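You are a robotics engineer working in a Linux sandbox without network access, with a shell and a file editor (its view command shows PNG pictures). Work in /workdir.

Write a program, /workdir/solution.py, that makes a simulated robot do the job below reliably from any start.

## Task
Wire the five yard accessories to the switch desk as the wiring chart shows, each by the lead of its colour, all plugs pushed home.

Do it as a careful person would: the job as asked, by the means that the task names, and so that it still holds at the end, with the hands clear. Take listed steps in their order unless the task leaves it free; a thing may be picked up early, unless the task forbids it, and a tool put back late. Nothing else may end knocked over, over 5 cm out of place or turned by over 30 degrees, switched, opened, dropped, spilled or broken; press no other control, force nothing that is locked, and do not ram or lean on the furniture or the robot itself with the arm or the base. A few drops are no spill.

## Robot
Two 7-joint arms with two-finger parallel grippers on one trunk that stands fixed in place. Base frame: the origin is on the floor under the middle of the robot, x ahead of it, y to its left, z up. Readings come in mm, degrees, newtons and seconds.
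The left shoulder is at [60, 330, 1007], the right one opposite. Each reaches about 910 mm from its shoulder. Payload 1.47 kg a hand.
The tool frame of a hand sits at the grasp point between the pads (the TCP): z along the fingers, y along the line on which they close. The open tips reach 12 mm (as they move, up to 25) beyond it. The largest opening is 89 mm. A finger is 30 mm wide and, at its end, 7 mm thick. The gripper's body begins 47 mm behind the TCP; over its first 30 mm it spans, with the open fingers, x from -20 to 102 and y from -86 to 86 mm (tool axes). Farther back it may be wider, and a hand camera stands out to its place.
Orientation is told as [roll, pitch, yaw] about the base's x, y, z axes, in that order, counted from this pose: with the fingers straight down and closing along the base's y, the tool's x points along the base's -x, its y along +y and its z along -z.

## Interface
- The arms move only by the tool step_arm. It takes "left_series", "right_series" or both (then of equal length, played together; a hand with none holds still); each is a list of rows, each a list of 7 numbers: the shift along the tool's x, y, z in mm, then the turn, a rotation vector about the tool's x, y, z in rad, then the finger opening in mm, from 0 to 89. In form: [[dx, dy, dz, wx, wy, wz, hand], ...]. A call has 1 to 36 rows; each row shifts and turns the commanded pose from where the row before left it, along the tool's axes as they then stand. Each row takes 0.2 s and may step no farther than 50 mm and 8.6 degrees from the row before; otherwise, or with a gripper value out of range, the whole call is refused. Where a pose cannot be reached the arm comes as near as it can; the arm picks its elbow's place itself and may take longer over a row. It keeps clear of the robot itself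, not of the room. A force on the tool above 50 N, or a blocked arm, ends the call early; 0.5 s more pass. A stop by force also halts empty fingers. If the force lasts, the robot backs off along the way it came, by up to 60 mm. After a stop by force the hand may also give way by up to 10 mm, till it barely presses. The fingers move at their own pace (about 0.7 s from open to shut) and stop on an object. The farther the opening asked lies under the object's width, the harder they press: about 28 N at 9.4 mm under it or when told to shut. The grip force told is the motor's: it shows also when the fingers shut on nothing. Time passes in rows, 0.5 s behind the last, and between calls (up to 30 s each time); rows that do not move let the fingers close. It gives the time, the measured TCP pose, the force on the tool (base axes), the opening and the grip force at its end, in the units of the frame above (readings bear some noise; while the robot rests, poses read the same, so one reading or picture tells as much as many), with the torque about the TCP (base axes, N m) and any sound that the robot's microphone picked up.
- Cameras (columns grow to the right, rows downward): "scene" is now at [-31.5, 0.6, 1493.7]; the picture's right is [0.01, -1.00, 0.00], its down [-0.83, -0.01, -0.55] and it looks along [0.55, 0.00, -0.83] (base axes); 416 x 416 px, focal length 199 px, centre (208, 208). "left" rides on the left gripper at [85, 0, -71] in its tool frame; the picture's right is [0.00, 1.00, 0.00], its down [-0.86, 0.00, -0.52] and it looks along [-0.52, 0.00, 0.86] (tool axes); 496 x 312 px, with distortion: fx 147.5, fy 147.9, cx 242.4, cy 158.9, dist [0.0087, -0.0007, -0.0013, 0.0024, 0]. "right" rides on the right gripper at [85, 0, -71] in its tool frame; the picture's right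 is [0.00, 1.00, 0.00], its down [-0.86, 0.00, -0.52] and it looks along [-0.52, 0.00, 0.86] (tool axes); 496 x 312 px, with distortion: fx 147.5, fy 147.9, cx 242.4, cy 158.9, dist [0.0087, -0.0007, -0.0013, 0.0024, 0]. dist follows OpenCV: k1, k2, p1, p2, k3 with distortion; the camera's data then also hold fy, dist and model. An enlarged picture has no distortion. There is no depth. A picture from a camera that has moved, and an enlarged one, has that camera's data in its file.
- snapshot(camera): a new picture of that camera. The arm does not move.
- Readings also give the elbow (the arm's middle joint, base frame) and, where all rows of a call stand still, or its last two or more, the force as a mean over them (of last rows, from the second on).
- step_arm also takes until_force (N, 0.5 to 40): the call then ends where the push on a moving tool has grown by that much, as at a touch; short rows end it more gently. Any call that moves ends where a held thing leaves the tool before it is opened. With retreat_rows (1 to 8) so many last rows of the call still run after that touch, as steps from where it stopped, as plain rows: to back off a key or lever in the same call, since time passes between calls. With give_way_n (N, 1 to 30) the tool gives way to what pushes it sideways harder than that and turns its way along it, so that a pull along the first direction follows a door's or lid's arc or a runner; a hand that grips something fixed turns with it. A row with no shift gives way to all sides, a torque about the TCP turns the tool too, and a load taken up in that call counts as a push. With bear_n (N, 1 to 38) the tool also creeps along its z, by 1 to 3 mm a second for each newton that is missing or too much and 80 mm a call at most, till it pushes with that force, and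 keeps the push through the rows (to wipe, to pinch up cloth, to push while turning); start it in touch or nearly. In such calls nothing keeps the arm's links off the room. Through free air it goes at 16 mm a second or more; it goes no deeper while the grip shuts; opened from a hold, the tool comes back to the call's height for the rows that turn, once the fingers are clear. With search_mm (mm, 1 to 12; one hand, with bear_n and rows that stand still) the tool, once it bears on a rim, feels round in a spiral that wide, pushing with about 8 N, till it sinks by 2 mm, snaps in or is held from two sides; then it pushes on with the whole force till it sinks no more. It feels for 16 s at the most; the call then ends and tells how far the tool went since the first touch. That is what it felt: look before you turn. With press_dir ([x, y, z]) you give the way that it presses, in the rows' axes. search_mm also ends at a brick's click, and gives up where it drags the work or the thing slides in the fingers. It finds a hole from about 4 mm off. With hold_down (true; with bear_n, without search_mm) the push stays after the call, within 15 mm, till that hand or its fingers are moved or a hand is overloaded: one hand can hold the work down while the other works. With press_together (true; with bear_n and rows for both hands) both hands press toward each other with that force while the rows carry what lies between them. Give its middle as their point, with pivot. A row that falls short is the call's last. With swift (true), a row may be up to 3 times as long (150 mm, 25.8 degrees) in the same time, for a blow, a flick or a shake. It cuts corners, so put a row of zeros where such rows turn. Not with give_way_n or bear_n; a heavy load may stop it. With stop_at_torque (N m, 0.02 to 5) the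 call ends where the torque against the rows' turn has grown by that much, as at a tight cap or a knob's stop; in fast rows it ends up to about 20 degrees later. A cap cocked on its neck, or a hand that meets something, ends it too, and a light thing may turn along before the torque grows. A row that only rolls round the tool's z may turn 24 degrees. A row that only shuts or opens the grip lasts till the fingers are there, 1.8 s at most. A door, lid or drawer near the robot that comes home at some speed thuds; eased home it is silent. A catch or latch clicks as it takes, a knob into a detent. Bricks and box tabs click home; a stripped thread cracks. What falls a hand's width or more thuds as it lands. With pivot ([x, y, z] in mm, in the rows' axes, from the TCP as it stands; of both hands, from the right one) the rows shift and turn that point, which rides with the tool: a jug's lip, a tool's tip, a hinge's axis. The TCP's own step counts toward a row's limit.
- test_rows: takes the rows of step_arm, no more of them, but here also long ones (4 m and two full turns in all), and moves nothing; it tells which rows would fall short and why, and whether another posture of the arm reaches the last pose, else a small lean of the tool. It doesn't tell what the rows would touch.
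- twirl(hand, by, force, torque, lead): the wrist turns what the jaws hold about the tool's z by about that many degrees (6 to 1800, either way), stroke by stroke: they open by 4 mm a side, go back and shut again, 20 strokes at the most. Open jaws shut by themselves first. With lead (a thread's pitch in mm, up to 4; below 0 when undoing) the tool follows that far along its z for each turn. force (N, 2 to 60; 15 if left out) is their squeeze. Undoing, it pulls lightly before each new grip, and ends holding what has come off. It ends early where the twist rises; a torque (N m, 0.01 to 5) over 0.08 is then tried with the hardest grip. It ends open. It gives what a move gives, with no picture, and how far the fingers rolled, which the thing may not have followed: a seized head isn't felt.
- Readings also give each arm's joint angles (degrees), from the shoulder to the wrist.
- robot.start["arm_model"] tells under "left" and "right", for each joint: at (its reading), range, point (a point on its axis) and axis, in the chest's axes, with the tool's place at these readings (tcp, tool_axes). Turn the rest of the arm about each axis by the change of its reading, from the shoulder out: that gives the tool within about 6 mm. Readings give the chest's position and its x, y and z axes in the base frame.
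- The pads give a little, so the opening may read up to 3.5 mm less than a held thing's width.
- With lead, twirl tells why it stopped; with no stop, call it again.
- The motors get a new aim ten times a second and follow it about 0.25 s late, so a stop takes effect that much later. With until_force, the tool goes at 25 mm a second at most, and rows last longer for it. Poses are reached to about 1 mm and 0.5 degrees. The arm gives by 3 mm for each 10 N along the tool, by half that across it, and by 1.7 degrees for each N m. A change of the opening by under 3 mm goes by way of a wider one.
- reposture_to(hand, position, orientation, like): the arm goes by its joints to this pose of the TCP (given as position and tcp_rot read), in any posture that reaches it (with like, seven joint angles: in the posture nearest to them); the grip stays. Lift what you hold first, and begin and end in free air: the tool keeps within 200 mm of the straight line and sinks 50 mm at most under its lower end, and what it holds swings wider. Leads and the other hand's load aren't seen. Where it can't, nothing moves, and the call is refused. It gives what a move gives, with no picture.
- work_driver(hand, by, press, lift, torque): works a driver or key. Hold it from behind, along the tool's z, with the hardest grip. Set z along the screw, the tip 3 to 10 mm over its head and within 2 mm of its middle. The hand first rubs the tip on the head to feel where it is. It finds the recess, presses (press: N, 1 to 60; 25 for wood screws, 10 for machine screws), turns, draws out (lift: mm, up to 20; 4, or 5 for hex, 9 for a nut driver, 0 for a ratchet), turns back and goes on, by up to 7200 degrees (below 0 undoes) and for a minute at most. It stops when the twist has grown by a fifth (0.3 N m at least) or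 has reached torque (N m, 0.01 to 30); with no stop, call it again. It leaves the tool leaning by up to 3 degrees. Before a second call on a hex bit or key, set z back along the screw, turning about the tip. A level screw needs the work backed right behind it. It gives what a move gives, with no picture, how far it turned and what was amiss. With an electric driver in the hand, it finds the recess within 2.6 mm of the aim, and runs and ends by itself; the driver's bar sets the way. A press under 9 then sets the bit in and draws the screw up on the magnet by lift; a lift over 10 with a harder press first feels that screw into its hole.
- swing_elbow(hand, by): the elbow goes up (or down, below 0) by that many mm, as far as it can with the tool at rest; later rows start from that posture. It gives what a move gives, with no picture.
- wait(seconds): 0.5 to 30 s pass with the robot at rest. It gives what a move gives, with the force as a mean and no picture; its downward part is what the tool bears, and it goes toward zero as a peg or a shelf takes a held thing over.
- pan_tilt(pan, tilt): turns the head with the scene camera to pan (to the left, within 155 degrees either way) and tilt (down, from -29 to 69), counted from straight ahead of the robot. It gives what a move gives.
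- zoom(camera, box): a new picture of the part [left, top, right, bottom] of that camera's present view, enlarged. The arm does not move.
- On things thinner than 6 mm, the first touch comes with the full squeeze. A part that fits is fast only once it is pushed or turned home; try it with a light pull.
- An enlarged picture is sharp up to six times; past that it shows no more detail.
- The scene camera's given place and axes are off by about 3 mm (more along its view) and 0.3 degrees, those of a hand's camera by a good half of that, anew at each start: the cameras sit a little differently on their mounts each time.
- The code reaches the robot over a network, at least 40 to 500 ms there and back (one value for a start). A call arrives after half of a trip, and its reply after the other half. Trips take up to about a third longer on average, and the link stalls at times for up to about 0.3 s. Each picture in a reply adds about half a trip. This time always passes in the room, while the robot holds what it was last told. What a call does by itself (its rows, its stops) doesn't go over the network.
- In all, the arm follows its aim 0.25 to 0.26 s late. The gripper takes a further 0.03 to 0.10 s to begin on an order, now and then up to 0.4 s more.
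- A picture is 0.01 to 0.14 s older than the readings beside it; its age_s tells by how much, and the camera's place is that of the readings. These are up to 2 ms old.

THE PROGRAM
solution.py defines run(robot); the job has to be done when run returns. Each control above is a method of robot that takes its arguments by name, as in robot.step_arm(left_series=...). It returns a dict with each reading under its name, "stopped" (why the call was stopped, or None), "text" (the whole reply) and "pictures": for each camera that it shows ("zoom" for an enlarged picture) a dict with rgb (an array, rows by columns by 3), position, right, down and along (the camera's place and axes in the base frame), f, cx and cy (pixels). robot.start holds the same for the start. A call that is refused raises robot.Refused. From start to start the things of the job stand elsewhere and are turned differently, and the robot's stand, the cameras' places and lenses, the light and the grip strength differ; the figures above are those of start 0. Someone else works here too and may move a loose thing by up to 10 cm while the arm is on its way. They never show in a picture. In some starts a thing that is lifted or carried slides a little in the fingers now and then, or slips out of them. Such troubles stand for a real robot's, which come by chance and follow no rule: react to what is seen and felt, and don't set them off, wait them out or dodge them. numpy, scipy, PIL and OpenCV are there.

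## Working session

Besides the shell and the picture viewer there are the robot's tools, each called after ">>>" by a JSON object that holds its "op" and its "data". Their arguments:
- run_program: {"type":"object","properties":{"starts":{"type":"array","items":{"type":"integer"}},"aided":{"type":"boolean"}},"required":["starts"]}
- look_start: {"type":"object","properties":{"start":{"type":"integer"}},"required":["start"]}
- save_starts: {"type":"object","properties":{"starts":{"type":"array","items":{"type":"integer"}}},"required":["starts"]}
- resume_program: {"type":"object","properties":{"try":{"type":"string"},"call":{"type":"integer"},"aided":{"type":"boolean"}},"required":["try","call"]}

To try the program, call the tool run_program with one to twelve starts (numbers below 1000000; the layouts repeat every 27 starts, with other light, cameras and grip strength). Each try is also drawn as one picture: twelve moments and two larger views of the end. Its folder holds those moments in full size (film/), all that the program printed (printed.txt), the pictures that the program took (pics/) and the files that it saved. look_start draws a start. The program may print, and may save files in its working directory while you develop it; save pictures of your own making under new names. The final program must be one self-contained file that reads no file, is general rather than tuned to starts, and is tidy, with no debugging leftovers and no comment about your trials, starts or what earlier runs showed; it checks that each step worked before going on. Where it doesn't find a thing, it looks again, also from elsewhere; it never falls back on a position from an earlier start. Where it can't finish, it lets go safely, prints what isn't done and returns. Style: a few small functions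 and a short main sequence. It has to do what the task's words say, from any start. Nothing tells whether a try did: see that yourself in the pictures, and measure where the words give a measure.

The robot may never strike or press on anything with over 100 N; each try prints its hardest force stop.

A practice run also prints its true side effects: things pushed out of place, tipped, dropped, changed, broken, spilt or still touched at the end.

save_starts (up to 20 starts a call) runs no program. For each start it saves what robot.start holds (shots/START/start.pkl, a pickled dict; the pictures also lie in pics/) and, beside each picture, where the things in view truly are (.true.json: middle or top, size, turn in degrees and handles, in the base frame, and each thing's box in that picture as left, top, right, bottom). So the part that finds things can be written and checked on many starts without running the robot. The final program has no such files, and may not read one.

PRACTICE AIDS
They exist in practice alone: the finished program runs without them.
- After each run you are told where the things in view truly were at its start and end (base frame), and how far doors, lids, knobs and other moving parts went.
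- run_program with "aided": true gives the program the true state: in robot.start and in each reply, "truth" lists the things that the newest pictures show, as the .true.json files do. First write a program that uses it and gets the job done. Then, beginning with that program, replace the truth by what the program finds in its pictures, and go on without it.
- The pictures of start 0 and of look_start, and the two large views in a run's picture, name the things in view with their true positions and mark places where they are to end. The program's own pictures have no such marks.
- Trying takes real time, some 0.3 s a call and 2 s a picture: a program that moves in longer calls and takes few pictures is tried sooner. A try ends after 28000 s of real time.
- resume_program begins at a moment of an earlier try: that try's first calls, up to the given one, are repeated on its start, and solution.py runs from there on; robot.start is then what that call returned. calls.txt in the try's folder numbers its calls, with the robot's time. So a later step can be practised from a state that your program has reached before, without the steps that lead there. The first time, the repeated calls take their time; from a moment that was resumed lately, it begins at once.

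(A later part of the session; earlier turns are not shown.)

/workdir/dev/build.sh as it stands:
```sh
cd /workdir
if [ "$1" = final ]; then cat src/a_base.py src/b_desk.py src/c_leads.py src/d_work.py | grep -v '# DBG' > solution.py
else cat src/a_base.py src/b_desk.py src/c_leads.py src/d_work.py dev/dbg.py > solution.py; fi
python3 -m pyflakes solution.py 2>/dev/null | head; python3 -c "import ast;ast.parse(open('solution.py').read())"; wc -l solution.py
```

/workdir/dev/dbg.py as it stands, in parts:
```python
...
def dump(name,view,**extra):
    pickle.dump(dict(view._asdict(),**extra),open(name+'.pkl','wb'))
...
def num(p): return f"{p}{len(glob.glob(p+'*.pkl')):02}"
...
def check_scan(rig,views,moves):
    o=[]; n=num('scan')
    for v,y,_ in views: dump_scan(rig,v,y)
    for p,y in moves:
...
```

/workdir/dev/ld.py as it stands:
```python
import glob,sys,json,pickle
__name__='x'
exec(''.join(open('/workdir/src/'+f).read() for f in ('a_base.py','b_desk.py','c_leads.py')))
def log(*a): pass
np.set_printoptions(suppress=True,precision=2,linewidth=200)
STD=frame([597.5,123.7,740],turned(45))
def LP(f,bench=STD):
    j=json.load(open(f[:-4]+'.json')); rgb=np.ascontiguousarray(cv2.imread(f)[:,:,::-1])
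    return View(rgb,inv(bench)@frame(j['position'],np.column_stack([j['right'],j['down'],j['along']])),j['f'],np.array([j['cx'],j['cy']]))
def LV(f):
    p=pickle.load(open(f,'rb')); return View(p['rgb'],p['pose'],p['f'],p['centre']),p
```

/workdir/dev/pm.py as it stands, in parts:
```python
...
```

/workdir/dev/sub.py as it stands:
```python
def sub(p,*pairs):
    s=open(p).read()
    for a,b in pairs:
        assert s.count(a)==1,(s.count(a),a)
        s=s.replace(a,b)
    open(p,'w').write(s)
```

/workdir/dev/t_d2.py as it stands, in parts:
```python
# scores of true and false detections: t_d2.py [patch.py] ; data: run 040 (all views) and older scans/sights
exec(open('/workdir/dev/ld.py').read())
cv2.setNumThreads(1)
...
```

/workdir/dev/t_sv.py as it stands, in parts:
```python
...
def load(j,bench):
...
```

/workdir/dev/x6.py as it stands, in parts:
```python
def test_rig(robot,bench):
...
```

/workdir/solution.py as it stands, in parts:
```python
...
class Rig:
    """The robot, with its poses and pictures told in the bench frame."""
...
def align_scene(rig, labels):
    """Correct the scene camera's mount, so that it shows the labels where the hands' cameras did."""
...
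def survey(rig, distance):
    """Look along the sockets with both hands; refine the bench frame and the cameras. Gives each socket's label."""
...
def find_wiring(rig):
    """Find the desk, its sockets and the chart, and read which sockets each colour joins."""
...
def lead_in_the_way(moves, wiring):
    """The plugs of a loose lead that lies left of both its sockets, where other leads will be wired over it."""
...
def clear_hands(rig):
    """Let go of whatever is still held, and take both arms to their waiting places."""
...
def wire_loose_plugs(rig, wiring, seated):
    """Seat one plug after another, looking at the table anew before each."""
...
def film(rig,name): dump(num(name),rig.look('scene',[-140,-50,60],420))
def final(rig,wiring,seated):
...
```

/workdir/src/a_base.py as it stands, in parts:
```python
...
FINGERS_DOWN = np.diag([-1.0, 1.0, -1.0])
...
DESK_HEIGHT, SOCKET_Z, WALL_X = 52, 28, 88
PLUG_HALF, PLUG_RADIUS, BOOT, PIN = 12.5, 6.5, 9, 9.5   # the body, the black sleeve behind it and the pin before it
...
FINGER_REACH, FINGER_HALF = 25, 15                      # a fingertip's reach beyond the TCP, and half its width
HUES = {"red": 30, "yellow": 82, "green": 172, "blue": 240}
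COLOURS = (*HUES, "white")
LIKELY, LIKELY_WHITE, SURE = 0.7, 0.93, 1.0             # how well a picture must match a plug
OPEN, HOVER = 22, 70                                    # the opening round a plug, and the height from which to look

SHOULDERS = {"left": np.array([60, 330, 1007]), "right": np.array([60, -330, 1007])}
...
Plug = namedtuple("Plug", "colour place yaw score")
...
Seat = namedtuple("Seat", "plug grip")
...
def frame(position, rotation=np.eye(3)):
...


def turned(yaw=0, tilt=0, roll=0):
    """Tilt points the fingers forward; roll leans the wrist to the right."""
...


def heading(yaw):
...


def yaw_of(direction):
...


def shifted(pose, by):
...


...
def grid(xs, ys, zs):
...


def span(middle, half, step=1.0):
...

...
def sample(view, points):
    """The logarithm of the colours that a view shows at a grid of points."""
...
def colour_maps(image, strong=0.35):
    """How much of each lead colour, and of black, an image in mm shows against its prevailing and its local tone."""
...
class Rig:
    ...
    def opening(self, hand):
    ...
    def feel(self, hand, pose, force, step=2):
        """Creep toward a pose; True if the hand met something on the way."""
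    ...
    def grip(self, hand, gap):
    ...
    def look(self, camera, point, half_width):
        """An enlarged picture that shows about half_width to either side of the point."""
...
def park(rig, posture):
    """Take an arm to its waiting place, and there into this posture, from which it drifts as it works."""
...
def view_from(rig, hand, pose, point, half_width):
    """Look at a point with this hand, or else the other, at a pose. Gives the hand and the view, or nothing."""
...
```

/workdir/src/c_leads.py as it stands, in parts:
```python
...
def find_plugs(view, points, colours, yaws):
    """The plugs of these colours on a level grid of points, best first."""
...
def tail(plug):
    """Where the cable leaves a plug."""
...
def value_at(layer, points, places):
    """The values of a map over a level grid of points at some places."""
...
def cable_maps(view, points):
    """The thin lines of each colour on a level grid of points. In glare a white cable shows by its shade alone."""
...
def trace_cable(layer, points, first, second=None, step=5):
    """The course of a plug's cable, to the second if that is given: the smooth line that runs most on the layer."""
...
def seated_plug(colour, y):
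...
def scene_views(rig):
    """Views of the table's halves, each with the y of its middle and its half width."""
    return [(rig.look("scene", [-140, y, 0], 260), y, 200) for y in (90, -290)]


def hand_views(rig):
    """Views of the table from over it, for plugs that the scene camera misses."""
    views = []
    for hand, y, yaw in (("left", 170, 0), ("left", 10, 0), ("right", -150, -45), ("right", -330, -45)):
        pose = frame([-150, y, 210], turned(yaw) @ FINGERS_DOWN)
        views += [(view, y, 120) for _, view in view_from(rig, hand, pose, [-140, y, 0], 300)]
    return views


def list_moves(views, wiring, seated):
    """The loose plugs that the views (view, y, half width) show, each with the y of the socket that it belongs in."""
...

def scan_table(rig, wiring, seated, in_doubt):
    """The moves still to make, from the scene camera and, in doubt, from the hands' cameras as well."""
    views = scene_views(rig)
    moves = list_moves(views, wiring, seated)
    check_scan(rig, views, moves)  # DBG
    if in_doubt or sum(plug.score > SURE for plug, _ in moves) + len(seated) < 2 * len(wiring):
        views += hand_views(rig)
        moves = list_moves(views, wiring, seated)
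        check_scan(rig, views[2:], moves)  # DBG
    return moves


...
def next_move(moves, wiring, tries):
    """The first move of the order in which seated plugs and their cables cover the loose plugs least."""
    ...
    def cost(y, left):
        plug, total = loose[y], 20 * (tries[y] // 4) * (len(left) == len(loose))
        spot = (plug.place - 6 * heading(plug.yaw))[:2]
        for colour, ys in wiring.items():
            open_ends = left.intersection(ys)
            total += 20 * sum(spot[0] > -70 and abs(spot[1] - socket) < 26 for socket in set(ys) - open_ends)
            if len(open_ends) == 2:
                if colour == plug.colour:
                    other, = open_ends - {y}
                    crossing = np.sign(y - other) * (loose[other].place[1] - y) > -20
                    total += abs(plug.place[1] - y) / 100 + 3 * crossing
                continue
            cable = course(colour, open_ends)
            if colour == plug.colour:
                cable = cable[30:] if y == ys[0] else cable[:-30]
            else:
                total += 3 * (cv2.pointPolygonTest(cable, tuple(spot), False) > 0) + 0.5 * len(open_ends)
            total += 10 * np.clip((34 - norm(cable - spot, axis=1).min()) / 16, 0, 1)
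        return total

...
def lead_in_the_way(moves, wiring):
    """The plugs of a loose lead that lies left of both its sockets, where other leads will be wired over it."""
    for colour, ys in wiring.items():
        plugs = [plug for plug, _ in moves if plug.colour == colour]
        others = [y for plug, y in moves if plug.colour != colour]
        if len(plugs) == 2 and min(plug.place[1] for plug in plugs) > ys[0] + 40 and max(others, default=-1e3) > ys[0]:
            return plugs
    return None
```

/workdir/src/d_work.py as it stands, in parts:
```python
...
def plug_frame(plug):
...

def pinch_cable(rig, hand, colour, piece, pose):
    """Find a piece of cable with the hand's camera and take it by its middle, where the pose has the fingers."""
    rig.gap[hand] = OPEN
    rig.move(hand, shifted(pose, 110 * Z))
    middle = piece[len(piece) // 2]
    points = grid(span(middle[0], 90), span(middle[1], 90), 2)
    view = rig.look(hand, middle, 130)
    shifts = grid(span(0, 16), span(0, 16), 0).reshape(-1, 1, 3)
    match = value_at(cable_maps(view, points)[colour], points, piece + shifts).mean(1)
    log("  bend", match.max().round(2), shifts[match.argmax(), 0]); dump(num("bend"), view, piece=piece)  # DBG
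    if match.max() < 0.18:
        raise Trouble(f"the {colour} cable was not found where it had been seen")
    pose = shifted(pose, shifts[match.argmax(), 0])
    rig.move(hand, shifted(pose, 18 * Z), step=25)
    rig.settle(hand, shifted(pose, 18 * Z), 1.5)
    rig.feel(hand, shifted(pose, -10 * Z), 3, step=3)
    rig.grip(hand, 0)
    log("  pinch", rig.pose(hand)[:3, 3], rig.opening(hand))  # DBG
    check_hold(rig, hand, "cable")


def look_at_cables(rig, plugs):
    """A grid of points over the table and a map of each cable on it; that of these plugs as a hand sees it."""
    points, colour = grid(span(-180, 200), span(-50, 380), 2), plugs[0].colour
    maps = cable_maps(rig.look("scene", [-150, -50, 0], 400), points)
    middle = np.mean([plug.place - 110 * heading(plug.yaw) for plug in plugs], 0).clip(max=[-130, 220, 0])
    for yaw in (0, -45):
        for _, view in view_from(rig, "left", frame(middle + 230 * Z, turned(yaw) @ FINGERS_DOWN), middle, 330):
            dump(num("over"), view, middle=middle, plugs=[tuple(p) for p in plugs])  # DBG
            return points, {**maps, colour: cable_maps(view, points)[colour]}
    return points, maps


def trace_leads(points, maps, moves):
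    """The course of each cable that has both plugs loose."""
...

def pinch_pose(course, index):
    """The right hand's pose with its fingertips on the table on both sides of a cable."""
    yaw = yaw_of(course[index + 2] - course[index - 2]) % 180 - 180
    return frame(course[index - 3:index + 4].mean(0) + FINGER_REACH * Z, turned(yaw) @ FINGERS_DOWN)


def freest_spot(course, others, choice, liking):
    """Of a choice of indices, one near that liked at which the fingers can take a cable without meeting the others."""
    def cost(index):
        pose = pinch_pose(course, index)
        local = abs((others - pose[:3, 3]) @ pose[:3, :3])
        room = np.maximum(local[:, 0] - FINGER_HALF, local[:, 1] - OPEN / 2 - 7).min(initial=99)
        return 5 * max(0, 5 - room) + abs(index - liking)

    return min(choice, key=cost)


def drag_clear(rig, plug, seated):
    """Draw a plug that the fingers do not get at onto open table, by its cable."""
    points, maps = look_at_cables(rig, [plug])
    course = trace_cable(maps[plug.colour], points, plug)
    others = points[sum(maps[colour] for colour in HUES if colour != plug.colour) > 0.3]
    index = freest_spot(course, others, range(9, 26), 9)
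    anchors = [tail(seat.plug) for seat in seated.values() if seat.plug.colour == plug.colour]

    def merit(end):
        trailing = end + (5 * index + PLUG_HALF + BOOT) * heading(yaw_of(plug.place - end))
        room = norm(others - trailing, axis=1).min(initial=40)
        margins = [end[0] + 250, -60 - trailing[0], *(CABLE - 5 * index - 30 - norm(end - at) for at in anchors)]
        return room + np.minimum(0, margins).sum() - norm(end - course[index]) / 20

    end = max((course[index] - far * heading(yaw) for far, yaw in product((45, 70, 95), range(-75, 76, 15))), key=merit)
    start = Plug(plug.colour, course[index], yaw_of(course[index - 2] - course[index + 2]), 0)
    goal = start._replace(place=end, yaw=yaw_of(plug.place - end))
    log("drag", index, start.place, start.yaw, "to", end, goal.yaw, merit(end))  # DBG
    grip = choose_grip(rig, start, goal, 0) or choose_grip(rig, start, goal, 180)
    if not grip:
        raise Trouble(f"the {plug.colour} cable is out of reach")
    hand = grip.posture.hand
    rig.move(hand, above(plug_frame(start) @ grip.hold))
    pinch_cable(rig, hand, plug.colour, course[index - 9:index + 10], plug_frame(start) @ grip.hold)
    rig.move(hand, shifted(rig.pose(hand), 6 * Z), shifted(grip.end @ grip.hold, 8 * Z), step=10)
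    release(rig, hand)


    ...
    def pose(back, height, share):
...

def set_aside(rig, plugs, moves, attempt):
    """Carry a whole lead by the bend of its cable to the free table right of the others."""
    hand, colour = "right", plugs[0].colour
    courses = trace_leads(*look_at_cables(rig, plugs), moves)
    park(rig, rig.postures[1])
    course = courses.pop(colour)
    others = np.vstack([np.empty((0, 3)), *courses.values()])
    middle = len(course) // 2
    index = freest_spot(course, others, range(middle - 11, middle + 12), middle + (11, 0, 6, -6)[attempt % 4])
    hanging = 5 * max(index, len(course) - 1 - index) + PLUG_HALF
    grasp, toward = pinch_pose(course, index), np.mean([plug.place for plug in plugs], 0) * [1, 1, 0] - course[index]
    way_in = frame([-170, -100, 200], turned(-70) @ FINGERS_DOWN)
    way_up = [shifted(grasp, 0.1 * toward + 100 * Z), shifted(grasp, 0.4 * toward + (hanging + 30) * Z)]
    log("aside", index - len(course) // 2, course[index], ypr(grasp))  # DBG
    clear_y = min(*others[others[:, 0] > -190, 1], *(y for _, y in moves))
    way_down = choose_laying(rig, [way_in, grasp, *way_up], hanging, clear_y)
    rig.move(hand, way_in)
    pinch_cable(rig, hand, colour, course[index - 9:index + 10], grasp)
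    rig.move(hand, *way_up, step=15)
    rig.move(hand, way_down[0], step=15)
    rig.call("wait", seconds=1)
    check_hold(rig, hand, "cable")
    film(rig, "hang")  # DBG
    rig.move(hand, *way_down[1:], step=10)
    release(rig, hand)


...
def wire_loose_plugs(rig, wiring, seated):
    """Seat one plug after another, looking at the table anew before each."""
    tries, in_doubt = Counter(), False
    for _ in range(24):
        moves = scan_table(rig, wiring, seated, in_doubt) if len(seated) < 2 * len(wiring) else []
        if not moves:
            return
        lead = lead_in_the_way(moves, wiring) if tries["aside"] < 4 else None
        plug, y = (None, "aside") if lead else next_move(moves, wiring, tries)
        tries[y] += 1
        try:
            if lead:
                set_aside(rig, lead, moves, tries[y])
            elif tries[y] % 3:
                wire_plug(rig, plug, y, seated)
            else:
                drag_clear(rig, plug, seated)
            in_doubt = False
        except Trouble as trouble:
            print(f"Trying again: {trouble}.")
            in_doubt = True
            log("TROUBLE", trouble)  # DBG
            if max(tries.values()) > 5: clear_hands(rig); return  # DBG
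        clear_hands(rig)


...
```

View /workdir/dev/m2.png

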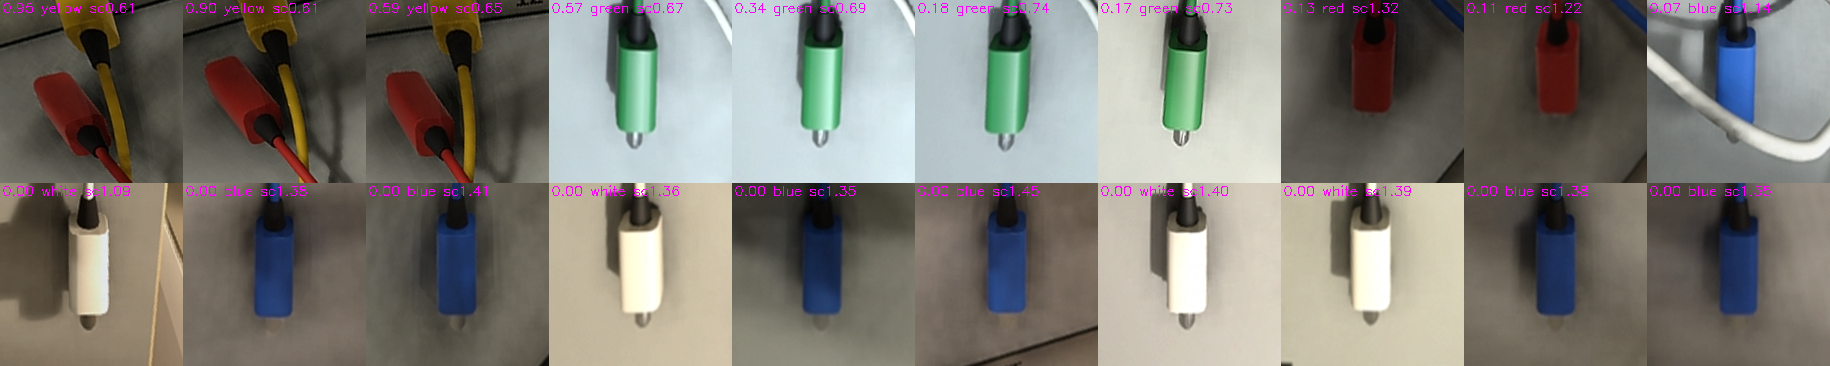

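```bash
cd /workdir && cat > /tmp/r7.py <<'E'
exec(open('/workdir/dev/ld.py').read())
def coverage(view,plug):
    points = grid(span(plug.place[0], 70), span(plug.place[1], 70), plug.place[2] + 4)
    image = sample(view, points)
    top = plug.place + grid(span(3, 7), span(0, 3), 0) @ turned(plug.yaw).T
    own = value_at(colour_maps(image,0.14)[plug.colour], points, top) if plug.colour in HUES else np.ones(top.shape[:2])
    maps=colour_maps(image)
    oth = sum(value_at(maps[c], points, top) for c in HUES if c!=plug.colour)
    return np.mean((own < 0.1)), np.mean(oth>0.6)
R=[(coverage(LV(f)[0],Plug(*p)),f,p[0]) for s,c,f,p in pickle.load(open('/tmp/R.pkl','rb'))]
R.sort(key=lambda r:-max(r[0])); print(R[:6])
v=LP('/workdir/runs/043_start1082/pics/544_zoom.png'); p=find_plugs(v,grid(span(-80,70),span(-280,70),6.5),['green'],range(-180,180,6))[0]; print(p,coverage(v,p))
v=LP('/workdir/runs/043_start1085/pics/283_zoom.png'); p=find_plugs(v,grid(span(-90,70),span(-28,70),6.5),['red'],range(-180,180,6))[0]; print(p,coverage(v,p))
for d in sorted(glob.glob('/workdir/runs/0[34]*1099')):
    for f in sorted(glob.glob(d+'/pics/*zoom.png')):
        v=LP(f); eye=v.pose[:3,3]
        if not 130<eye[2]<200: continue
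        ray=v.pose[:3,:3]@[*(np.array([248,156])-v.centre)/v.f,1]; c=eye+ray*(6.5-eye[2])/ray[2]
        ps=[p for p in find_plugs(v,grid(span(c[0],50),span(c[1],50),6.5),COLOURS,range(-180,180,8)) if p.score>.6 and norm(p.place-c)<25 and p.place[0]<-25]
        if ps and max(coverage(v,ps[0]))>0: print(f[-30:],ps[0].colour,coverage(v,ps[0]))
E
python3 /tmp/r7.py | sed 's/np.float64//g'
```

```text
[(((0.1523809523809524), (0.0)), '/workdir/runs/020_start28/sight10.pkl', 'red'), (((0.0), (0.0)), '/workdir/runs/040_start16/sight00.pkl', 'white'), (((0.0), (0.0)), '/workdir/runs/026_start40/sight02.pkl', 'blue'), (((0.0), (0.0)), '/workdir/runs/025_start37/sight06.pkl', 'blue'), (((0.0), (0.0)), '/workdir/runs/020_start29/sight16.pkl', 'white'), (((0.0), (0.0)), '/workdir/runs/026_start36/sight04.pkl', 'blue')]
Plug(colour='green', place=array([ -86. , -291. ,    6.5]), yaw=(-72.0), score=(1.0671241283416748)) ((0.0), (0.0))
Plug(colour='red', place=array([-94. , -26. ,   6.5]), yaw=(-30.0), score=(1.0335428714752197)) ((0.01904761904761905), (0.0))
41_start1099/pics/399_zoom.png blue ((0.12380952380952381), (0.0))
41_start1099/pics/442_zoom.png green ((0.3619047619047619), (0.047619047619047616))
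41_start1099/pics/444_zoom.png green ((0.0761904761904762), (0.0))
41_start1099/pics/446_zoom.png green ((0.34285714285714286), (0.0))
```

```bash
cd /workdir && python3 - <<'E'
exec(open('dev/sub.py').read())
sub('src/a_base.py',
("OPEN, HOVER = 22, 70                                    # the opening round a plug, and the height from which to look\n",
 "OPEN, WIDE = 22, 34                                     # the openings round a plug, and round the bend of a cable\n"
 "HOVER = 70                                              # the height from which a hand looks at a plug\n"))
sub('src/c_leads.py',
('''    return [(rig.look("scene", [-140, y, 0], 260), y, 200) for y in (90, -290)]''',
 '''    return [(rig.look("scene", [-140, y, 0], half + 50), y, half) for y, half in ((100, 210), (-330, 230))]'''),
('''        views += [(view, y, 120) for _, view''','''        views += [(view, y, 180) for _, view'''),
('''def scan_table(rig, wiring, seated, in_doubt):''',
'''def follow_cable(rig, plugs):
    """The course of the cable of one plug or two, as a hand sees it from above, or else the scene camera."""
    middle = np.mean([plug.place - 120 * heading(plug.yaw) for plug in plugs], 0).clip(max=[-130, 220, 0])
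    views = (view for yaw in (0, -45) for _, view in
             view_from(rig, "left", frame(middle + 230 * Z, turned(yaw) @ FINGERS_DOWN), middle, 330))
    view = next(views, None) or rig.look("scene", middle, 330)
    dump(num("over"), view, middle=middle, plugs=[tuple(p) for p in plugs])  # DBG
    points = grid(span(-180, 200), span(middle[1], 330), 2)
    return trace_cable(cable_maps(view, points)[plugs[0].colour], points, *plugs)


def known_ends(moves, seated):
    """The plugs of each lead, loose or seated, whose places are known."""
    plugs = [plug for plug, _ in moves] + [seat.plug for seat in seated.values()]
    return {colour: [plug for plug in plugs if plug.colour == colour] for colour in COLOURS}


def other_leads(rig, colour, ends):
    """Points along the cables and plugs of all leads but one."""
    points = grid(span(-180, 200), span(-100, 430), 2)
    maps = cable_maps(rig.look("scene", [-150, -100, 0], 430), points)
    courses = [[*trace_cable(maps[other], points, *plugs), *(plug.place * [1, 1, 0] for plug in plugs)]
               for other, plugs in ends.items() if plugs and other != colour]
    return np.vstack([np.empty((0, 3)), *courses])


def hidden_plugs(rig, wiring, moves, seated):
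    """Moves for the plugs that no view shows: each is sought where the cable from its other end runs out."""
    for colour, plugs in known_ends(moves, seated).items():
        if len(plugs) == 1:
            course = follow_cable(rig, plugs)
            yaw = yaw_of(course[-1] - course[-5])
            place = course[-1] + (PLUG_HALF + BOOT) * heading(yaw) + PLUG_RADIUS * Z
            log("hidden", colour, place, yaw)  # DBG
            if place[0] < -20:
                yield Plug(colour, place, yaw, 0), max(set(wiring[colour]) - {*seated, *(y for _, y in moves)})


def scan_table(rig, wiring, seated, in_doubt):'''),
('''        moves = list_moves(views, wiring, seated)
        check_scan(rig, views[2:], moves)  # DBG
''','''        moves = list_moves(views, wiring, seated)
        moves += list(hidden_plugs(rig, wiring, moves, seated))
        check_scan(rig, views[2:], moves)  # DBG
'''),
('''            total += 10 * np.clip((34 - norm(cable - spot, axis=1).min()) / 16, 0, 1)''',
 '''            total += np.interp(norm(cable - spot, axis=1).min(), (6, 18, 34), (20, 10, 0))'''))
s=open('src/d_work.py').read()
a=s.index('def look_at_cables'); b=s.index('def pinch_pose')
open('src/d_work.py','w').write(s[:a]+s[b:])
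sub('src/d_work.py',
('''def pinch_cable(rig, hand, colour, piece, pose):
    """Find a piece of cable with the hand's camera and take it by its middle, where the pose has the fingers."""
    rig.gap[hand] = OPEN
''','''def pinch_cable(rig, hand, colour, piece, pose, gap):
    """Find a piece of cable with the hand's camera and take it by its middle, where the pose has the fingers."""
    rig.gap[hand] = gap
'''),
('''    match = value_at(cable_maps(view, points)[colour], points, piece + shifts).mean(1)
''','''    layer = cv2.GaussianBlur(cable_maps(view, points)[colour], (0, 0), 1)
    match = value_at(layer, points, piece + shifts).mean(1)
'''),
("    if match.max() < 0.18:","    if match.max() < 0.15:"),
('''    rig.feel(hand, shifted(pose, -10 * Z), 3, step=3)
    rig.grip(hand, 0)
    log("  pinch", rig.pose(hand)[:3, 3], rig.opening(hand))  # DBG
''','''    for narrower in (11, 0):        # a cable sags beyond the table's edge, where the narrowed fingers can follow it
        rig.feel(hand, shifted(pose, -7 * Z), 3, step=3)
        rig.grip(hand, narrower)
        log("  pinch", rig.pose(hand)[:3, 3], rig.opening(hand))  # DBG
'''),
("course[index - 3:index + 4].mean(0) + FINGER_REACH","course[index - 4:index + 5].mean(0) + FINGER_REACH"),
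("def freest_spot(course, others, choice, liking):","def freest_spot(course, others, choice, liking, gap):"),
("local[:, 1] - OPEN / 2 - 7)","local[:, 1] - gap / 2 - 7)"),
('''def drag_clear(rig, plug, seated):
    """Draw a plug that the fingers do not get at onto open table, by its cable."""
    points, maps = look_at_cables(rig, [plug])
    course = trace_cable(maps[plug.colour], points, plug)
    others = points[sum(maps[colour] for colour in HUES if colour != plug.colour) > 0.3]
    index = freest_spot(course, others, range(9, 26), 9)
    anchors = [tail(seat.plug) for seat in seated.values() if seat.plug.colour == plug.colour]
''','''def drag_clear(rig, plug, ends):
    """Draw a plug that the fingers do not get at onto open table, by its cable."""
    others, course = other_leads(rig, plug.colour, ends), follow_cable(rig, [plug])
    index = freest_spot(course, others, range(9, 30), 9, OPEN)
    anchors = [tail(end) for end in ends[plug.colour] if end.place[2] == SOCKET_Z]
'''),
("course[index - 9:index + 10], plug_frame(start) @ grip.hold)","course[index - 9:index + 10], plug_frame(start) @ grip.hold, OPEN)"),
('''def set_aside(rig, plugs, moves, attempt):
    """Carry a whole lead by the bend of its cable to the free table right of the others."""
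    hand, colour = "right", plugs[0].colour
    courses = trace_leads(*look_at_cables(rig, plugs), moves)
    park(rig, rig.postures[1])
    course = courses.pop(colour)
    others = np.vstack([np.empty((0, 3)), *courses.values()])
    middle = len(course) // 2
    index = freest_spot(course, others, range(middle - 11, middle + 12), middle + (11, 0, 6, -6)[attempt % 4])
''','''def set_aside(rig, colour, ends, leftmost_socket, attempt):
    """Carry a whole lead by the bend of its cable to the free table right of the others."""
    hand, plugs = "right", ends[colour]
    others, course = other_leads(rig, colour, ends), follow_cable(rig, plugs)
    park(rig, rig.postures[1])
    middle = len(course) // 2
    index = freest_spot(course, others, range(middle - 11, middle + 12), middle + (11, 0, 4, -6)[attempt % 4], WIDE)
'''.replace('leftmost_socket','last_socket')),
("    clear_y = min(*others[others[:, 0] > -190, 1], *(y for _, y in moves))\n","    clear_y = others[others[:, 0] > -190, 1].min(initial=last_socket)\n"),
("course[index - 9:index + 10], grasp)","course[index - 9:index + 10], grasp, WIDE)"),
("set_aside(rig, lead, moves, tries[y])","set_aside(rig, lead, known_ends(moves, seated), min(map(min, wiring.values())), tries[y])"),
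("drag_clear(rig, plug, seated)\n            in_doubt","drag_clear(rig, plug, known_ends(moves, seated))\n            in_doubt"),
)
sub('src/c_leads.py',
('''"""The plugs of a loose lead that lies left of both its sockets, where other leads will be wired over it."""''',
 '''"""The colour of a loose lead that lies left of both its sockets, where other leads will be wired over it."""'''),
("            return plugs\n    return None","            return colour\n    return None"))
E
grep -n "gap\[hand\] == 0" src/d_work.py; bash dev/build.sh
cat > /tmp/r8.py <<'E'
exec(open('/workdir/dev/ld.py').read())
W=dict(red=[76,-152],yellow=[212,38],green=[0,-212],blue=[152,-38],white=[-76,-272])
def plan(run,ns,done):
    seated={y:Seat(seated_plug(c,y),None) for c,ys in W.items() for y in ys if y in done}
    views=[(LP(f'/workdir/runs/{run}/pics/{n:03}_zoom.png'),y,h) for n,(y,h) in zip(ns,((100,210),(-330,230)))]
    m=list_moves(views,W,seated); print(len(m)+len(seated),next_move(m,W,Counter()))
plan('043_start1085',(191,192),(212,38))
plan('043_start1085',(219,220),(212,38,152))
plan('043_start1085',(243,244),(212,38,152,76))
plan('043_start1082',(299,300),(212,38,152,-38))
E
python3 /tmp/r8.py
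```

```text
316:            if rig.gap[hand] == 0:
319:            if rig.gap[hand] == 0:
1140 solution.py
10 (Plug(colour='blue', place=array([-27. , -72. ,   6.5]), yaw=np.float64(0.0), score=np.float64(1.3624238967895508)), 152)
10 (Plug(colour='blue', place=array([ -32. , -122. ,    6.5]), yaw=np.float64(-40.0), score=np.float64(1.1272327899932861)), -38)
10 (Plug(colour='blue', place=array([ -49. , -100. ,    6.5]), yaw=np.float64(-50.0), score=np.float64(1.2033191919326782)), -38)
10 (Plug(colour='red', place=array([ -64. , -124. ,    6.5]), yaw=np.float64(-10.0), score=np.float64(1.1863620281219482)), 76)
```

```bash
cd /workdir && cat > dev/x10.py <<'E'
def run(robot):
    rig=Rig(robot); wiring=find_wiring(rig)
    for k in range(1,4):
        moves=scan_table(rig,wiring,{},False); lead=lead_in_the_way(moves,wiring)
        if not lead: break
        try: set_aside(rig,lead,known_ends(moves,{}),-272,k)
        except Trouble as t: log('TROUBLE',t)
        clear_hands(rig)
    film(rig,'end')
E
bash dev/build.sh; cat dev/x10.py >> solution.py
```

```text
1140 solution.py
```

>>> {"op": "run_program", "data": {"starts": [1084,1085,1082,19,27,33]}}

```text
start 1084: the program ran to its end; ended at 138 s after 68 calls; force stops 0; side effects: none; picture: runs/045_start1084/film.png
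truly, at the start (base frame, mm): red lead middle [578.0, -82.0, 743.0]; red plug middle [635.0, 17.0, 746.0], turned 137.0 degrees; red plug middle [673.0, -19.0, 746.0], turned 137.0 degrees; yellow lead middle [454.0, 73.0, 743.0]; yellow plug middle [493.0, 180.0, 746.0], turned 147.0 degrees; yellow plug middle [535.0, 151.0, 746.0], turned 148.0 degrees; green lead middle [644.0, -203.0, 743.0]; green plug middle [717.0, -116.0, 746.0], turned 127.0 degrees; green plug middle [749.0, -157.0, 746.0], turned 127.0 degrees; blue lead middle [469.0, -15.0, 743.0]; blue plug middle [530.0, 84.0, 746.0], turned 137.0 degrees; blue plug middle [563.0, 46.0, 746.0], turned 130.0 degrees; white lead middle [340.0, 101.0, 743.0]; white plug middle [391.0, 203.0, 746.0], turned 140.0 degrees; white plug middle [431.0, 170.0, 746.0], turned 140.0 degrees; door lever middle [361.0, 519.0, 1021.0], turned to -0.0 degrees (shut 0.0, open 40.0)
truly, at the end (base frame, mm): red lead middle [578.0, -82.0, 743.0]; red plug middle [635.0, 17.0, 746.0], turned 137.0 degrees; red plug middle [673.0, -19.0, 746.0], turned 137.0 degrees; yellow lead middle [454.0, 73.0, 743.0]; yellow plug middle [493.0, 180.0, 746.0], turned 147.0 degrees; yellow plug middle [535.0, 151.0, 746.0], turned 148.0 degrees; green lead middle [644.0, -203.0, 743.0]; green plug middle [717.0, -116.0, 746.0], turned 127.0 degrees; green plug middle [749.0, -157.0, 746.0], turned 127.0 degrees; blue lead middle [469.0, -15.0, 743.0]; blue plug middle [530.0, 84.0, 746.0], turned 137.0 degrees; blue plug middle [563.0, 46.0, 746.0], turned 130.0 degrees; white lead middle [770.0, -342.0, 746.0]; white plug middle [754.0, -233.0, 746.0], turned 163.0 degrees; white plug middle [805.0, -234.0, 746.0], turned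 -176.0 degrees; door lever middle [361.0, 519.0, 1021.0], turned to -0.0 degrees (shut 0.0, open 40.0)
truly, parts that move: door lever turns from 0 (shut) to 40 (open) degrees: -0 at the start, -0 to -0 on the way, -0 at the end

start 1085: the program ran to its end; ended at 258 s after 101 calls; force stops 0; side effects: none; picture: runs/045_start1085/film.png
truly, at the start (base frame, mm): red lead middle [467.0, -120.0, 742.0]; red plug middle [505.0, -13.0, 746.0], turned 147.0 degrees; red plug middle [549.0, -41.0, 746.0], turned 147.0 degrees; yellow lead middle [434.0, 74.0, 743.0]; yellow plug middle [497.0, 169.0, 746.0], turned 133.0 degrees; yellow plug middle [533.0, 131.0, 746.0], turned 133.0 degrees; green lead middle [633.0, -219.0, 743.0]; green plug middle [676.0, -113.0, 746.0], turned 144.0 degrees; green plug middle [719.0, -143.0, 746.0], turned 144.0 degrees; blue lead middle [566.0, -49.0, 743.0]; blue plug middle [628.0, 46.0, 746.0], turned 133.0 degrees; blue plug middle [664.0, 8.0, 746.0], turned 133.0 degrees; white lead middle [287.0, 104.0, 743.0]; white plug middle [355.0, 195.0, 746.0], turned 130.0 degrees; white plug middle [389.0, 155.0, 746.0], turned 130.0 degrees; door lever middle [361.0, 519.0, 1021.0], turned to -0.0 degrees (shut 0.0, open 40.0)
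truly, at the end (base frame, mm): red lead middle [467.0, -120.0, 742.0]; red plug middle [505.0, -13.0, 746.0], turned 147.0 degrees; red plug middle [549.0, -41.0, 746.0], turned 147.0 degrees; yellow lead middle [434.0, 74.0, 743.0]; yellow plug middle [497.0, 169.0, 746.0], turned 133.0 degrees; yellow plug middle [533.0, 131.0, 746.0], turned 133.0 degrees; green lead middle [633.0, -219.0, 743.0]; green plug middle [676.0, -113.0, 746.0], turned 144.0 degrees; green plug middle [719.0, -143.0, 746.0], turned 144.0 degrees; blue lead middle [566.0, -49.0, 743.0]; blue plug middle [628.0, 46.0, 746.0], turned 133.0 degrees; blue plug middle [664.0, 8.0, 746.0], turned 133.0 degrees; white lead middle [752.0, -322.0, 743.0]; white plug middle [729.0, -213.0, 746.0], turned 162.0 degrees; white plug middle [789.0, -214.0, 746.0], turned -175.0 degrees; door lever middle [361.0, 519.0, 1021.0], turned to -0.0 degrees (shut 0.0, open 40.0)
truly, parts that move: door lever turns from 0 (shut) to 40 (open) degrees: -0 at the start, -0 to -0 on the way, -0 at the end

start 1082: the program ran to its end; ended at 142 s after 68 calls; force stops 0; side effects: none; picture: runs/045_start1082/film.png
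truly, at the start (base frame, mm): red lead middle [576.0, -101.0, 743.0]; red plug middle [646.0, -12.0, 746.0], turned 129.0 degrees; red plug middle [679.0, -52.0, 746.0], turned 129.0 degrees; yellow lead middle [416.0, 44.0, 743.0]; yellow plug middle [484.0, 135.0, 746.0], turned 130.0 degrees; yellow plug middle [517.0, 95.0, 746.0], turned 130.0 degrees; green lead middle [677.0, -241.0, 743.0]; green plug middle [699.0, -129.0, 746.0], turned 156.0 degrees; green plug middle [747.0, -151.0, 746.0], turned 156.0 degrees; blue lead middle [506.0, -62.0, 743.0]; blue plug middle [564.0, 36.0, 746.0], turned 137.0 degrees; blue plug middle [601.0, 0.0, 746.0], turned 137.0 degrees; white lead middle [333.0, 37.0, 742.0]; white plug middle [412.0, 119.0, 746.0], turned 123.0 degrees; white plug middle [440.0, 75.0, 746.0], turned 124.0 degrees; door lever middle [361.0, 519.0, 1021.0], turned to -0.0 degrees (shut 0.0, open 40.0)
truly, at the end (base frame, mm): red lead middle [576.0, -101.0, 743.0]; red plug middle [646.0, -12.0, 746.0], turned 129.0 degrees; red plug middle [679.0, -52.0, 746.0], turned 129.0 degrees; yellow lead middle [419.0, 39.0, 743.0]; yellow plug middle [484.0, 134.0, 746.0], turned 137.0 degrees; yellow plug middle [517.0, 95.0, 746.0], turned 130.0 degrees; green lead middle [677.0, -241.0, 743.0]; green plug middle [699.0, -129.0, 746.0], turned 156.0 degrees; green plug middle [747.0, -151.0, 746.0], turned 156.0 degrees; blue lead middle [506.0, -62.0, 743.0]; blue plug middle [564.0, 36.0, 746.0], turned 137.0 degrees; blue plug middle [601.0, 0.0, 746.0], turned 137.0 degrees; white lead middle [787.0, -366.0, 746.0]; white plug middle [758.0, -256.0, 746.0], turned 169.0 degrees; white plug middle [827.0, -257.0, 746.0], turned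 -179.0 degrees; door lever middle [361.0, 519.0, 1021.0], turned to -0.0 degrees (shut 0.0, open 40.0)
truly, parts that move: door lever turns from 0 (shut) to 40 (open) degrees: -0 at the start, -0 to -0 on the way, -0 at the end

start 19: the program ran to its end; ended at 134 s after 67 calls; force stops 0; side effects: none; picture: runs/045_start19/film.png
truly, at the start (base frame, mm): red lead middle [578.0, -65.0, 743.0]; red plug middle [631.0, 36.0, 746.0], turned 139.0 degrees; red plug middle [670.0, 1.0, 746.0], turned 139.0 degrees; yellow lead middle [370.0, 34.0, 743.0]; yellow plug middle [448.0, 118.0, 746.0], turned 124.0 degrees; yellow plug middle [477.0, 74.0, 746.0], turned 125.0 degrees; green lead middle [580.0, -219.0, 742.0]; green plug middle [644.0, -125.0, 746.0], turned 132.0 degrees; green plug middle [679.0, -163.0, 746.0], turned 132.0 degrees; blue lead middle [477.0, -60.0, 743.0]; blue plug middle [524.0, 44.0, 746.0], turned 143.0 degrees; blue plug middle [565.0, 13.0, 746.0], turned 143.0 degrees; white lead middle [338.0, 39.0, 743.0]; white plug middle [354.0, 153.0, 746.0], turned 158.0 degrees; white plug middle [402.0, 133.0, 747.0], turned 158.0 degrees; door lever middle [361.0, 519.0, 1021.0], turned to -0.0 degrees (shut 0.0, open 40.0)
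truly, at the end (base frame, mm): red lead middle [578.0, -65.0, 743.0]; red plug middle [631.0, 36.0, 746.0], turned 139.0 degrees; red plug middle [670.0, 1.0, 746.0], turned 139.0 degrees; yellow lead middle [356.0, 32.0, 742.0]; yellow plug middle [446.0, 117.0, 746.0], turned 129.0 degrees; yellow plug middle [448.0, 72.0, 746.0], turned 132.0 degrees; green lead middle [580.0, -219.0, 742.0]; green plug middle [644.0, -125.0, 746.0], turned 132.0 degrees; green plug middle [679.0, -163.0, 746.0], turned 132.0 degrees; blue lead middle [477.0, -60.0, 743.0]; blue plug middle [524.0, 44.0, 746.0], turned 143.0 degrees; blue plug middle [565.0, 13.0, 746.0], turned 143.0 degrees; white lead middle [767.0, -333.0, 748.0]; white plug middle [750.0, -219.0, 746.0], turned -174.0 degrees; white plug middle [785.0, -234.0, 746.0], turned -165.0 degrees; door lever middle [361.0, 519.0, 1021.0], turned to -0.0 degrees (shut 0.0, open 40.0)
truly, parts that move: door lever turns from 0 (shut) to 40 (open) degrees: -0 at the start, -0 to -0 on the way, -0 at the end

start 27: the program ran to its end; ended at 136 s after 68 calls; force stops 0; side effects: none; picture: runs/045_start27/film.png
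truly, at the start (base frame, mm): red lead middle [537.0, -117.0, 743.0]; red plug middle [598.0, -21.0, 746.0], turned 134.0 degrees; red plug middle [634.0, -58.0, 746.0], turned 134.0 degrees; yellow lead middle [384.0, 41.0, 743.0]; yellow plug middle [463.0, 123.0, 746.0], turned 123.0 degrees; yellow plug middle [491.0, 79.0, 746.0], turned 123.0 degrees; green lead middle [617.0, -238.0, 743.0]; green plug middle [649.0, -129.0, 746.0], turned 151.0 degrees; green plug middle [694.0, -155.0, 746.0], turned 151.0 degrees; blue lead middle [527.0, -4.0, 743.0]; blue plug middle [611.0, 73.0, 746.0], turned 119.0 degrees; blue plug middle [636.0, 27.0, 746.0], turned 119.0 degrees; white lead middle [321.0, 93.0, 743.0]; white plug middle [369.0, 197.0, 746.0], turned 142.0 degrees; white plug middle [410.0, 165.0, 746.0], turned 142.0 degrees; door lever middle [361.0, 519.0, 1021.0], turned to -0.0 degrees (shut 0.0, open 40.0)
truly, at the end (base frame, mm): red lead middle [537.0, -117.0, 743.0]; red plug middle [598.0, -21.0, 746.0], turned 134.0 degrees; red plug middle [634.0, -58.0, 746.0], turned 134.0 degrees; yellow lead middle [386.0, 38.0, 743.0]; yellow plug middle [463.0, 123.0, 746.0], turned 123.0 degrees; yellow plug middle [491.0, 79.0, 746.0], turned 123.0 degrees; green lead middle [617.0, -238.0, 743.0]; green plug middle [649.0, -129.0, 746.0], turned 151.0 degrees; green plug middle [694.0, -155.0, 746.0], turned 151.0 degrees; blue lead middle [527.0, -4.0, 743.0]; blue plug middle [611.0, 73.0, 746.0], turned 119.0 degrees; blue plug middle [636.0, 27.0, 746.0], turned 119.0 degrees; white lead middle [750.0, -322.0, 743.0]; white plug middle [721.0, -211.0, 746.0], turned 168.0 degrees; white plug middle [783.0, -213.0, 746.0], turned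 -173.0 degrees; door lever middle [361.0, 519.0, 1021.0], turned to -0.0 degrees (shut 0.0, open 40.0)
truly, parts that move: door lever turns from 0 (shut) to 40 (open) degrees: -0 at the start, -0 to -0 on the way, -0 at the end

start 33: the program ran to its end; ended at 131 s after 68 calls; force stops 0; side effects: none; picture: runs/045_start33/film.png
truly, at the start (base frame, mm): red lead middle [519.0, -98.0, 743.0]; red plug middle [594.0, -13.0, 746.0], turned 126.0 degrees; red plug middle [625.0, -55.0, 746.0], turned 126.0 degrees; yellow lead middle [415.0, 94.0, 743.0]; yellow plug middle [490.0, 180.0, 746.0], turned 126.0 degrees; yellow plug middle [520.0, 138.0, 746.0], turned 126.0 degrees; green lead middle [616.0, -120.0, 743.0]; green plug middle [709.0, -54.0, 746.0], turned 112.0 degrees; green plug middle [729.0, -102.0, 746.0], turned 112.0 degrees; blue lead middle [430.0, -7.0, 743.0]; blue plug middle [511.0, 72.0, 746.0], turned 121.0 degrees; blue plug middle [538.0, 28.0, 746.0], turned 121.0 degrees; white lead middle [270.0, 88.0, 742.0]; white plug middle [355.0, 164.0, 746.0], turned 118.0 degrees; white plug middle [380.0, 118.0, 746.0], turned 118.0 degrees; door lever middle [361.0, 519.0, 1021.0], turned to -0.0 degrees (shut 0.0, open 40.0)
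truly, at the end (base frame, mm): red lead middle [519.0, -98.0, 743.0]; red plug middle [594.0, -13.0, 746.0], turned 126.0 degrees; red plug middle [625.0, -55.0, 746.0], turned 126.0 degrees; yellow lead middle [415.0, 94.0, 743.0]; yellow plug middle [490.0, 180.0, 746.0], turned 126.0 degrees; yellow plug middle [520.0, 138.0, 746.0], turned 126.0 degrees; green lead middle [616.0, -120.0, 743.0]; green plug middle [709.0, -54.0, 746.0], turned 112.0 degrees; green plug middle [729.0, -102.0, 746.0], turned 112.0 degrees; blue lead middle [430.0, -7.0, 743.0]; blue plug middle [511.0, 72.0, 746.0], turned 121.0 degrees; blue plug middle [538.0, 28.0, 746.0], turned 121.0 degrees; white lead middle [737.0, -310.0, 743.0]; white plug middle [705.0, -205.0, 746.0], turned 167.0 degrees; white plug middle [776.0, -197.0, 746.0], turned -179.0 degrees; door lever middle [361.0, 519.0, 1021.0], turned to -0.0 degrees (shut 0.0, open 40.0)
truly, parts that move: door lever turns from 0 (shut) to 40 (open) degrees: -0 at the start, -0 to -0 on the way, -0 at the end
```

```bash
cd /workdir && for d in runs/045*; do echo $d; grep -E "aside|bend|pinch|TROUBLE|laying|hidden" $d/log.txt; tail -1 $d/log.txt; done; python3 dev/pm.py 3 1.0 runs/045*/end00.pkl
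```

```text
runs/045_start1082
aside 0 [-327.8  143.9    0. ] [-95.2  -0.    0. ]
laying -125 -400.37153255086395 45 15
  bend 0.58 [ 2. -1.  0.]
  pinch [-322.5  142.9   17.3] 11.2
  pinch [-322.3  141.6   18.2] 2.0
scan02 t=134 r(-59,-131,-10|1.2) r(-65,-183,-10|1.2) y(-72,86,0|1.6) y(-75,34,-10|1.5) g(-106,-250,20|1.1) g(-88,-299,20|1.2) b(-84,-39,0|1.4) b(-83,-91,0|1.4) w(-153,-383,30|1.7) w(-106,-433,40|1.6)
runs/045_start1084
aside 0 [-274.4  154.4    0. ] [-66.7  -0.    0. ]
laying -125 -369.0 45 15
  bend 0.52 [0. 1. 0.]
  pinch [-272.4  157.2   25.2] 10.9
  pinch [-272.5  157.3   25.3] 3.2
scan02 t=128 r(-49,-105,0|1.3) r(-48,-156,0|1.3) y(-34,112,10|1.4) y(-25,61,10|1.4) g(-86,-257,-10|1.1) g(-94,-309,-10|1.2) b(-76,18,0|1.4) b(-80,-34,-10|1.3) w(-144,-365,30|1.6) w(-110,-404,50|1.4)
runs/045_start1085
aside 0 [-310.4  209.4    0. ] [-81.2  -0.    0. ]
laying -125 -346.21531992605804 45 15
  bend 0.63 [0. 1. 0.]
  pinch [-305.6  211.    24.3] 11.4
  pinch [-305.5  211.1   24.1] 2.7
scan08 t=234 r(-161,-32,10|1.5) r(-151,-83,10|1.4) y(-37,102,0|1.4) y(-39,50,0|1.3) g(-112,-223,10|1.2) g(-104,-275,10|1.2) b(-32,-76,0|1.4) b(-33,-128,0|1.4) w(-146,-330,30|1.7) w(-104,-374,50|1.8)
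runs/045_start19
aside -1 [-316.4   93.4    0. ] [-67.6  -0.    0. ]
laying -125 -332.0 45 15
  bend 0.54 [1. 0. 0.]
  pinch [-312.    94.7   26.6] 10.8
  pinch [-313.6   94.5   17.9] 2.5
scan02 t=125 r(-36,-86,0|1.3) r(-33,-137,0|1.3) y(-109,101,-10|1.5) y(-139,69,0|1.4) g(-141,-205,0|1.0) g(-143,-257,0|1.1) b(-106,-3,10|1.3) b(-99,-54,10|1.3) w(-134,-347,50|1.4) w(-120,-383,60|1.3)
runs/045_start27
aside 0 [-293.5  159.2    0. ] [-70.7  -0.    0. ]
laying -125 -344.7904633257206 45 15
  bend 0.59 [0. 1. 0.]
  pinch [-292.6  161.7   25.1] 10.6
  pinch [-293.1  161.2   25. ] 2.8
scan02 t=127 r(-101,-103,0|1.4) r(-102,-155,0|1.3) y(-94,95,-10|1.5) y(-105,44,-10|1.5) g(-143,-217,10|1.1) g(-130,-264,20|1.1) b(-25,-48,-20|1.3) b(-39,-98,-20|1.3) w(-150,-326,30|1.7) w(-109,-372,50|1.5)
runs/045_start33
aside 0 [-332.7  227.     0. ] [-97.7  -0.    0. ]
laying -125 -332.0 45 15
  bend 0.64 [1. 2. 0.]
  pinch [-328.9  228.4   17.5] 11.1
  pinch [-328.8  228.1   18.8] 2.1
scan02 t=121 r(-96,-94,-10|1.4) r(-105,-145,-10|1.2) y(-34,115,-10|1.5) y(-42,64,-10|1.5) g(-46,-206,-30|1.0) g(-67,-253,-30|1.0) b(-95,25,-10|1.3) b(-107,-25,-10|1.3) w(-156,-306,30|1.5) w(-100,-353,40|1.2)
```

View /workdir/dev/m.png

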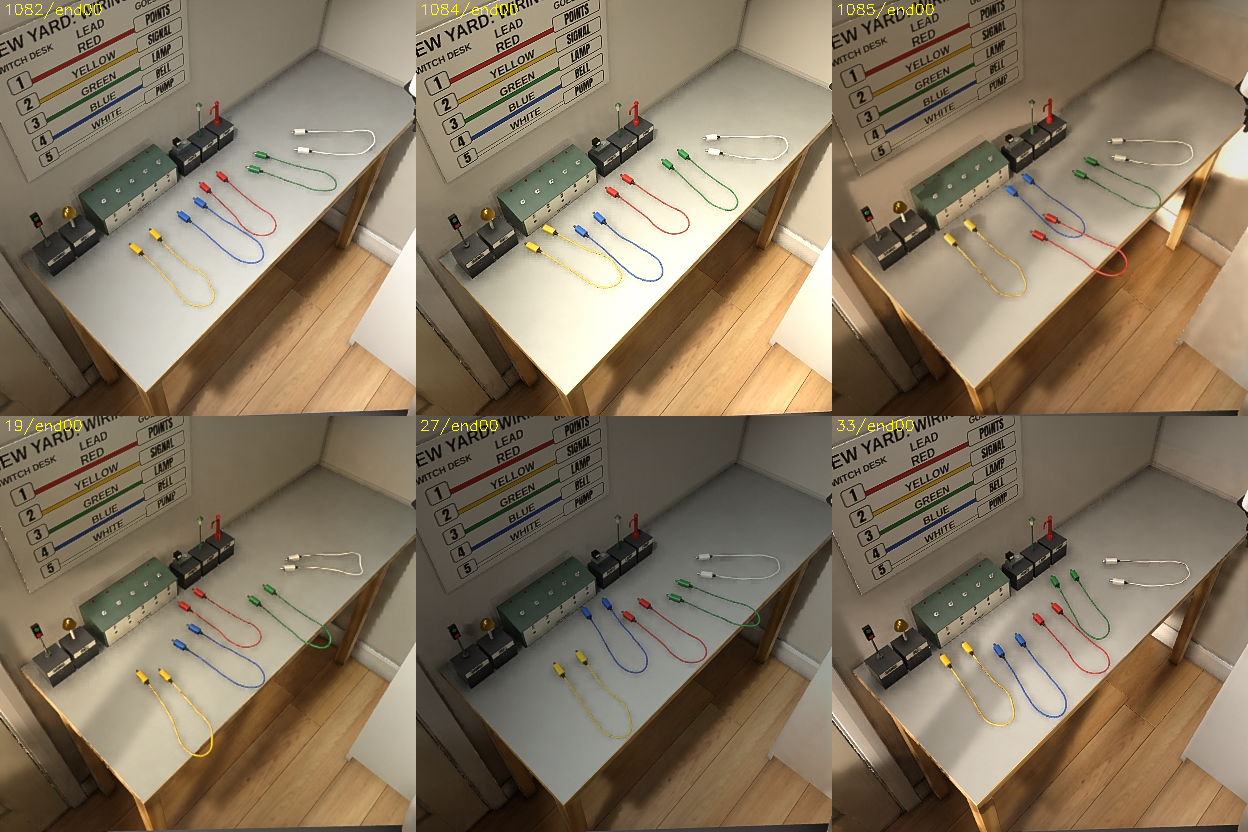

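```bash
cd /workdir && python3 - <<'E'
import glob
z=[l.split()[0] for l in open('runs/043_start1085/calls.txt') if 'zoom' in l]
p=sorted(int(f.split('/')[-1].split('_')[0]) for f in glob.glob('runs/043_start1085/pics/*zoom.png'))
print(len(z),len(p),{a:b for a,b in zip(p,z) if a in (243,270,466)})
E
cat > dev/x11.py <<'E'
def run(robot):
    rig=test_rig(robot,frame([597.5,123.7,740],turned(45))); seated={y:Seat(seated_plug(c,y),None) for c,ys in WIRING.items() for y in ys if y in (212,38,152,-38,76)}
    labels=survey(rig,205); align_scene(rig,labels)
    wire_loose_plugs(rig,WIRING,seated); final(rig,WIRING,seated)
E
bash dev/build.sh; cat dev/x11.py >> solution.py
```

```text
124 124 {243: '209', 270: '234', 466: '420'}
1140 solution.py
```

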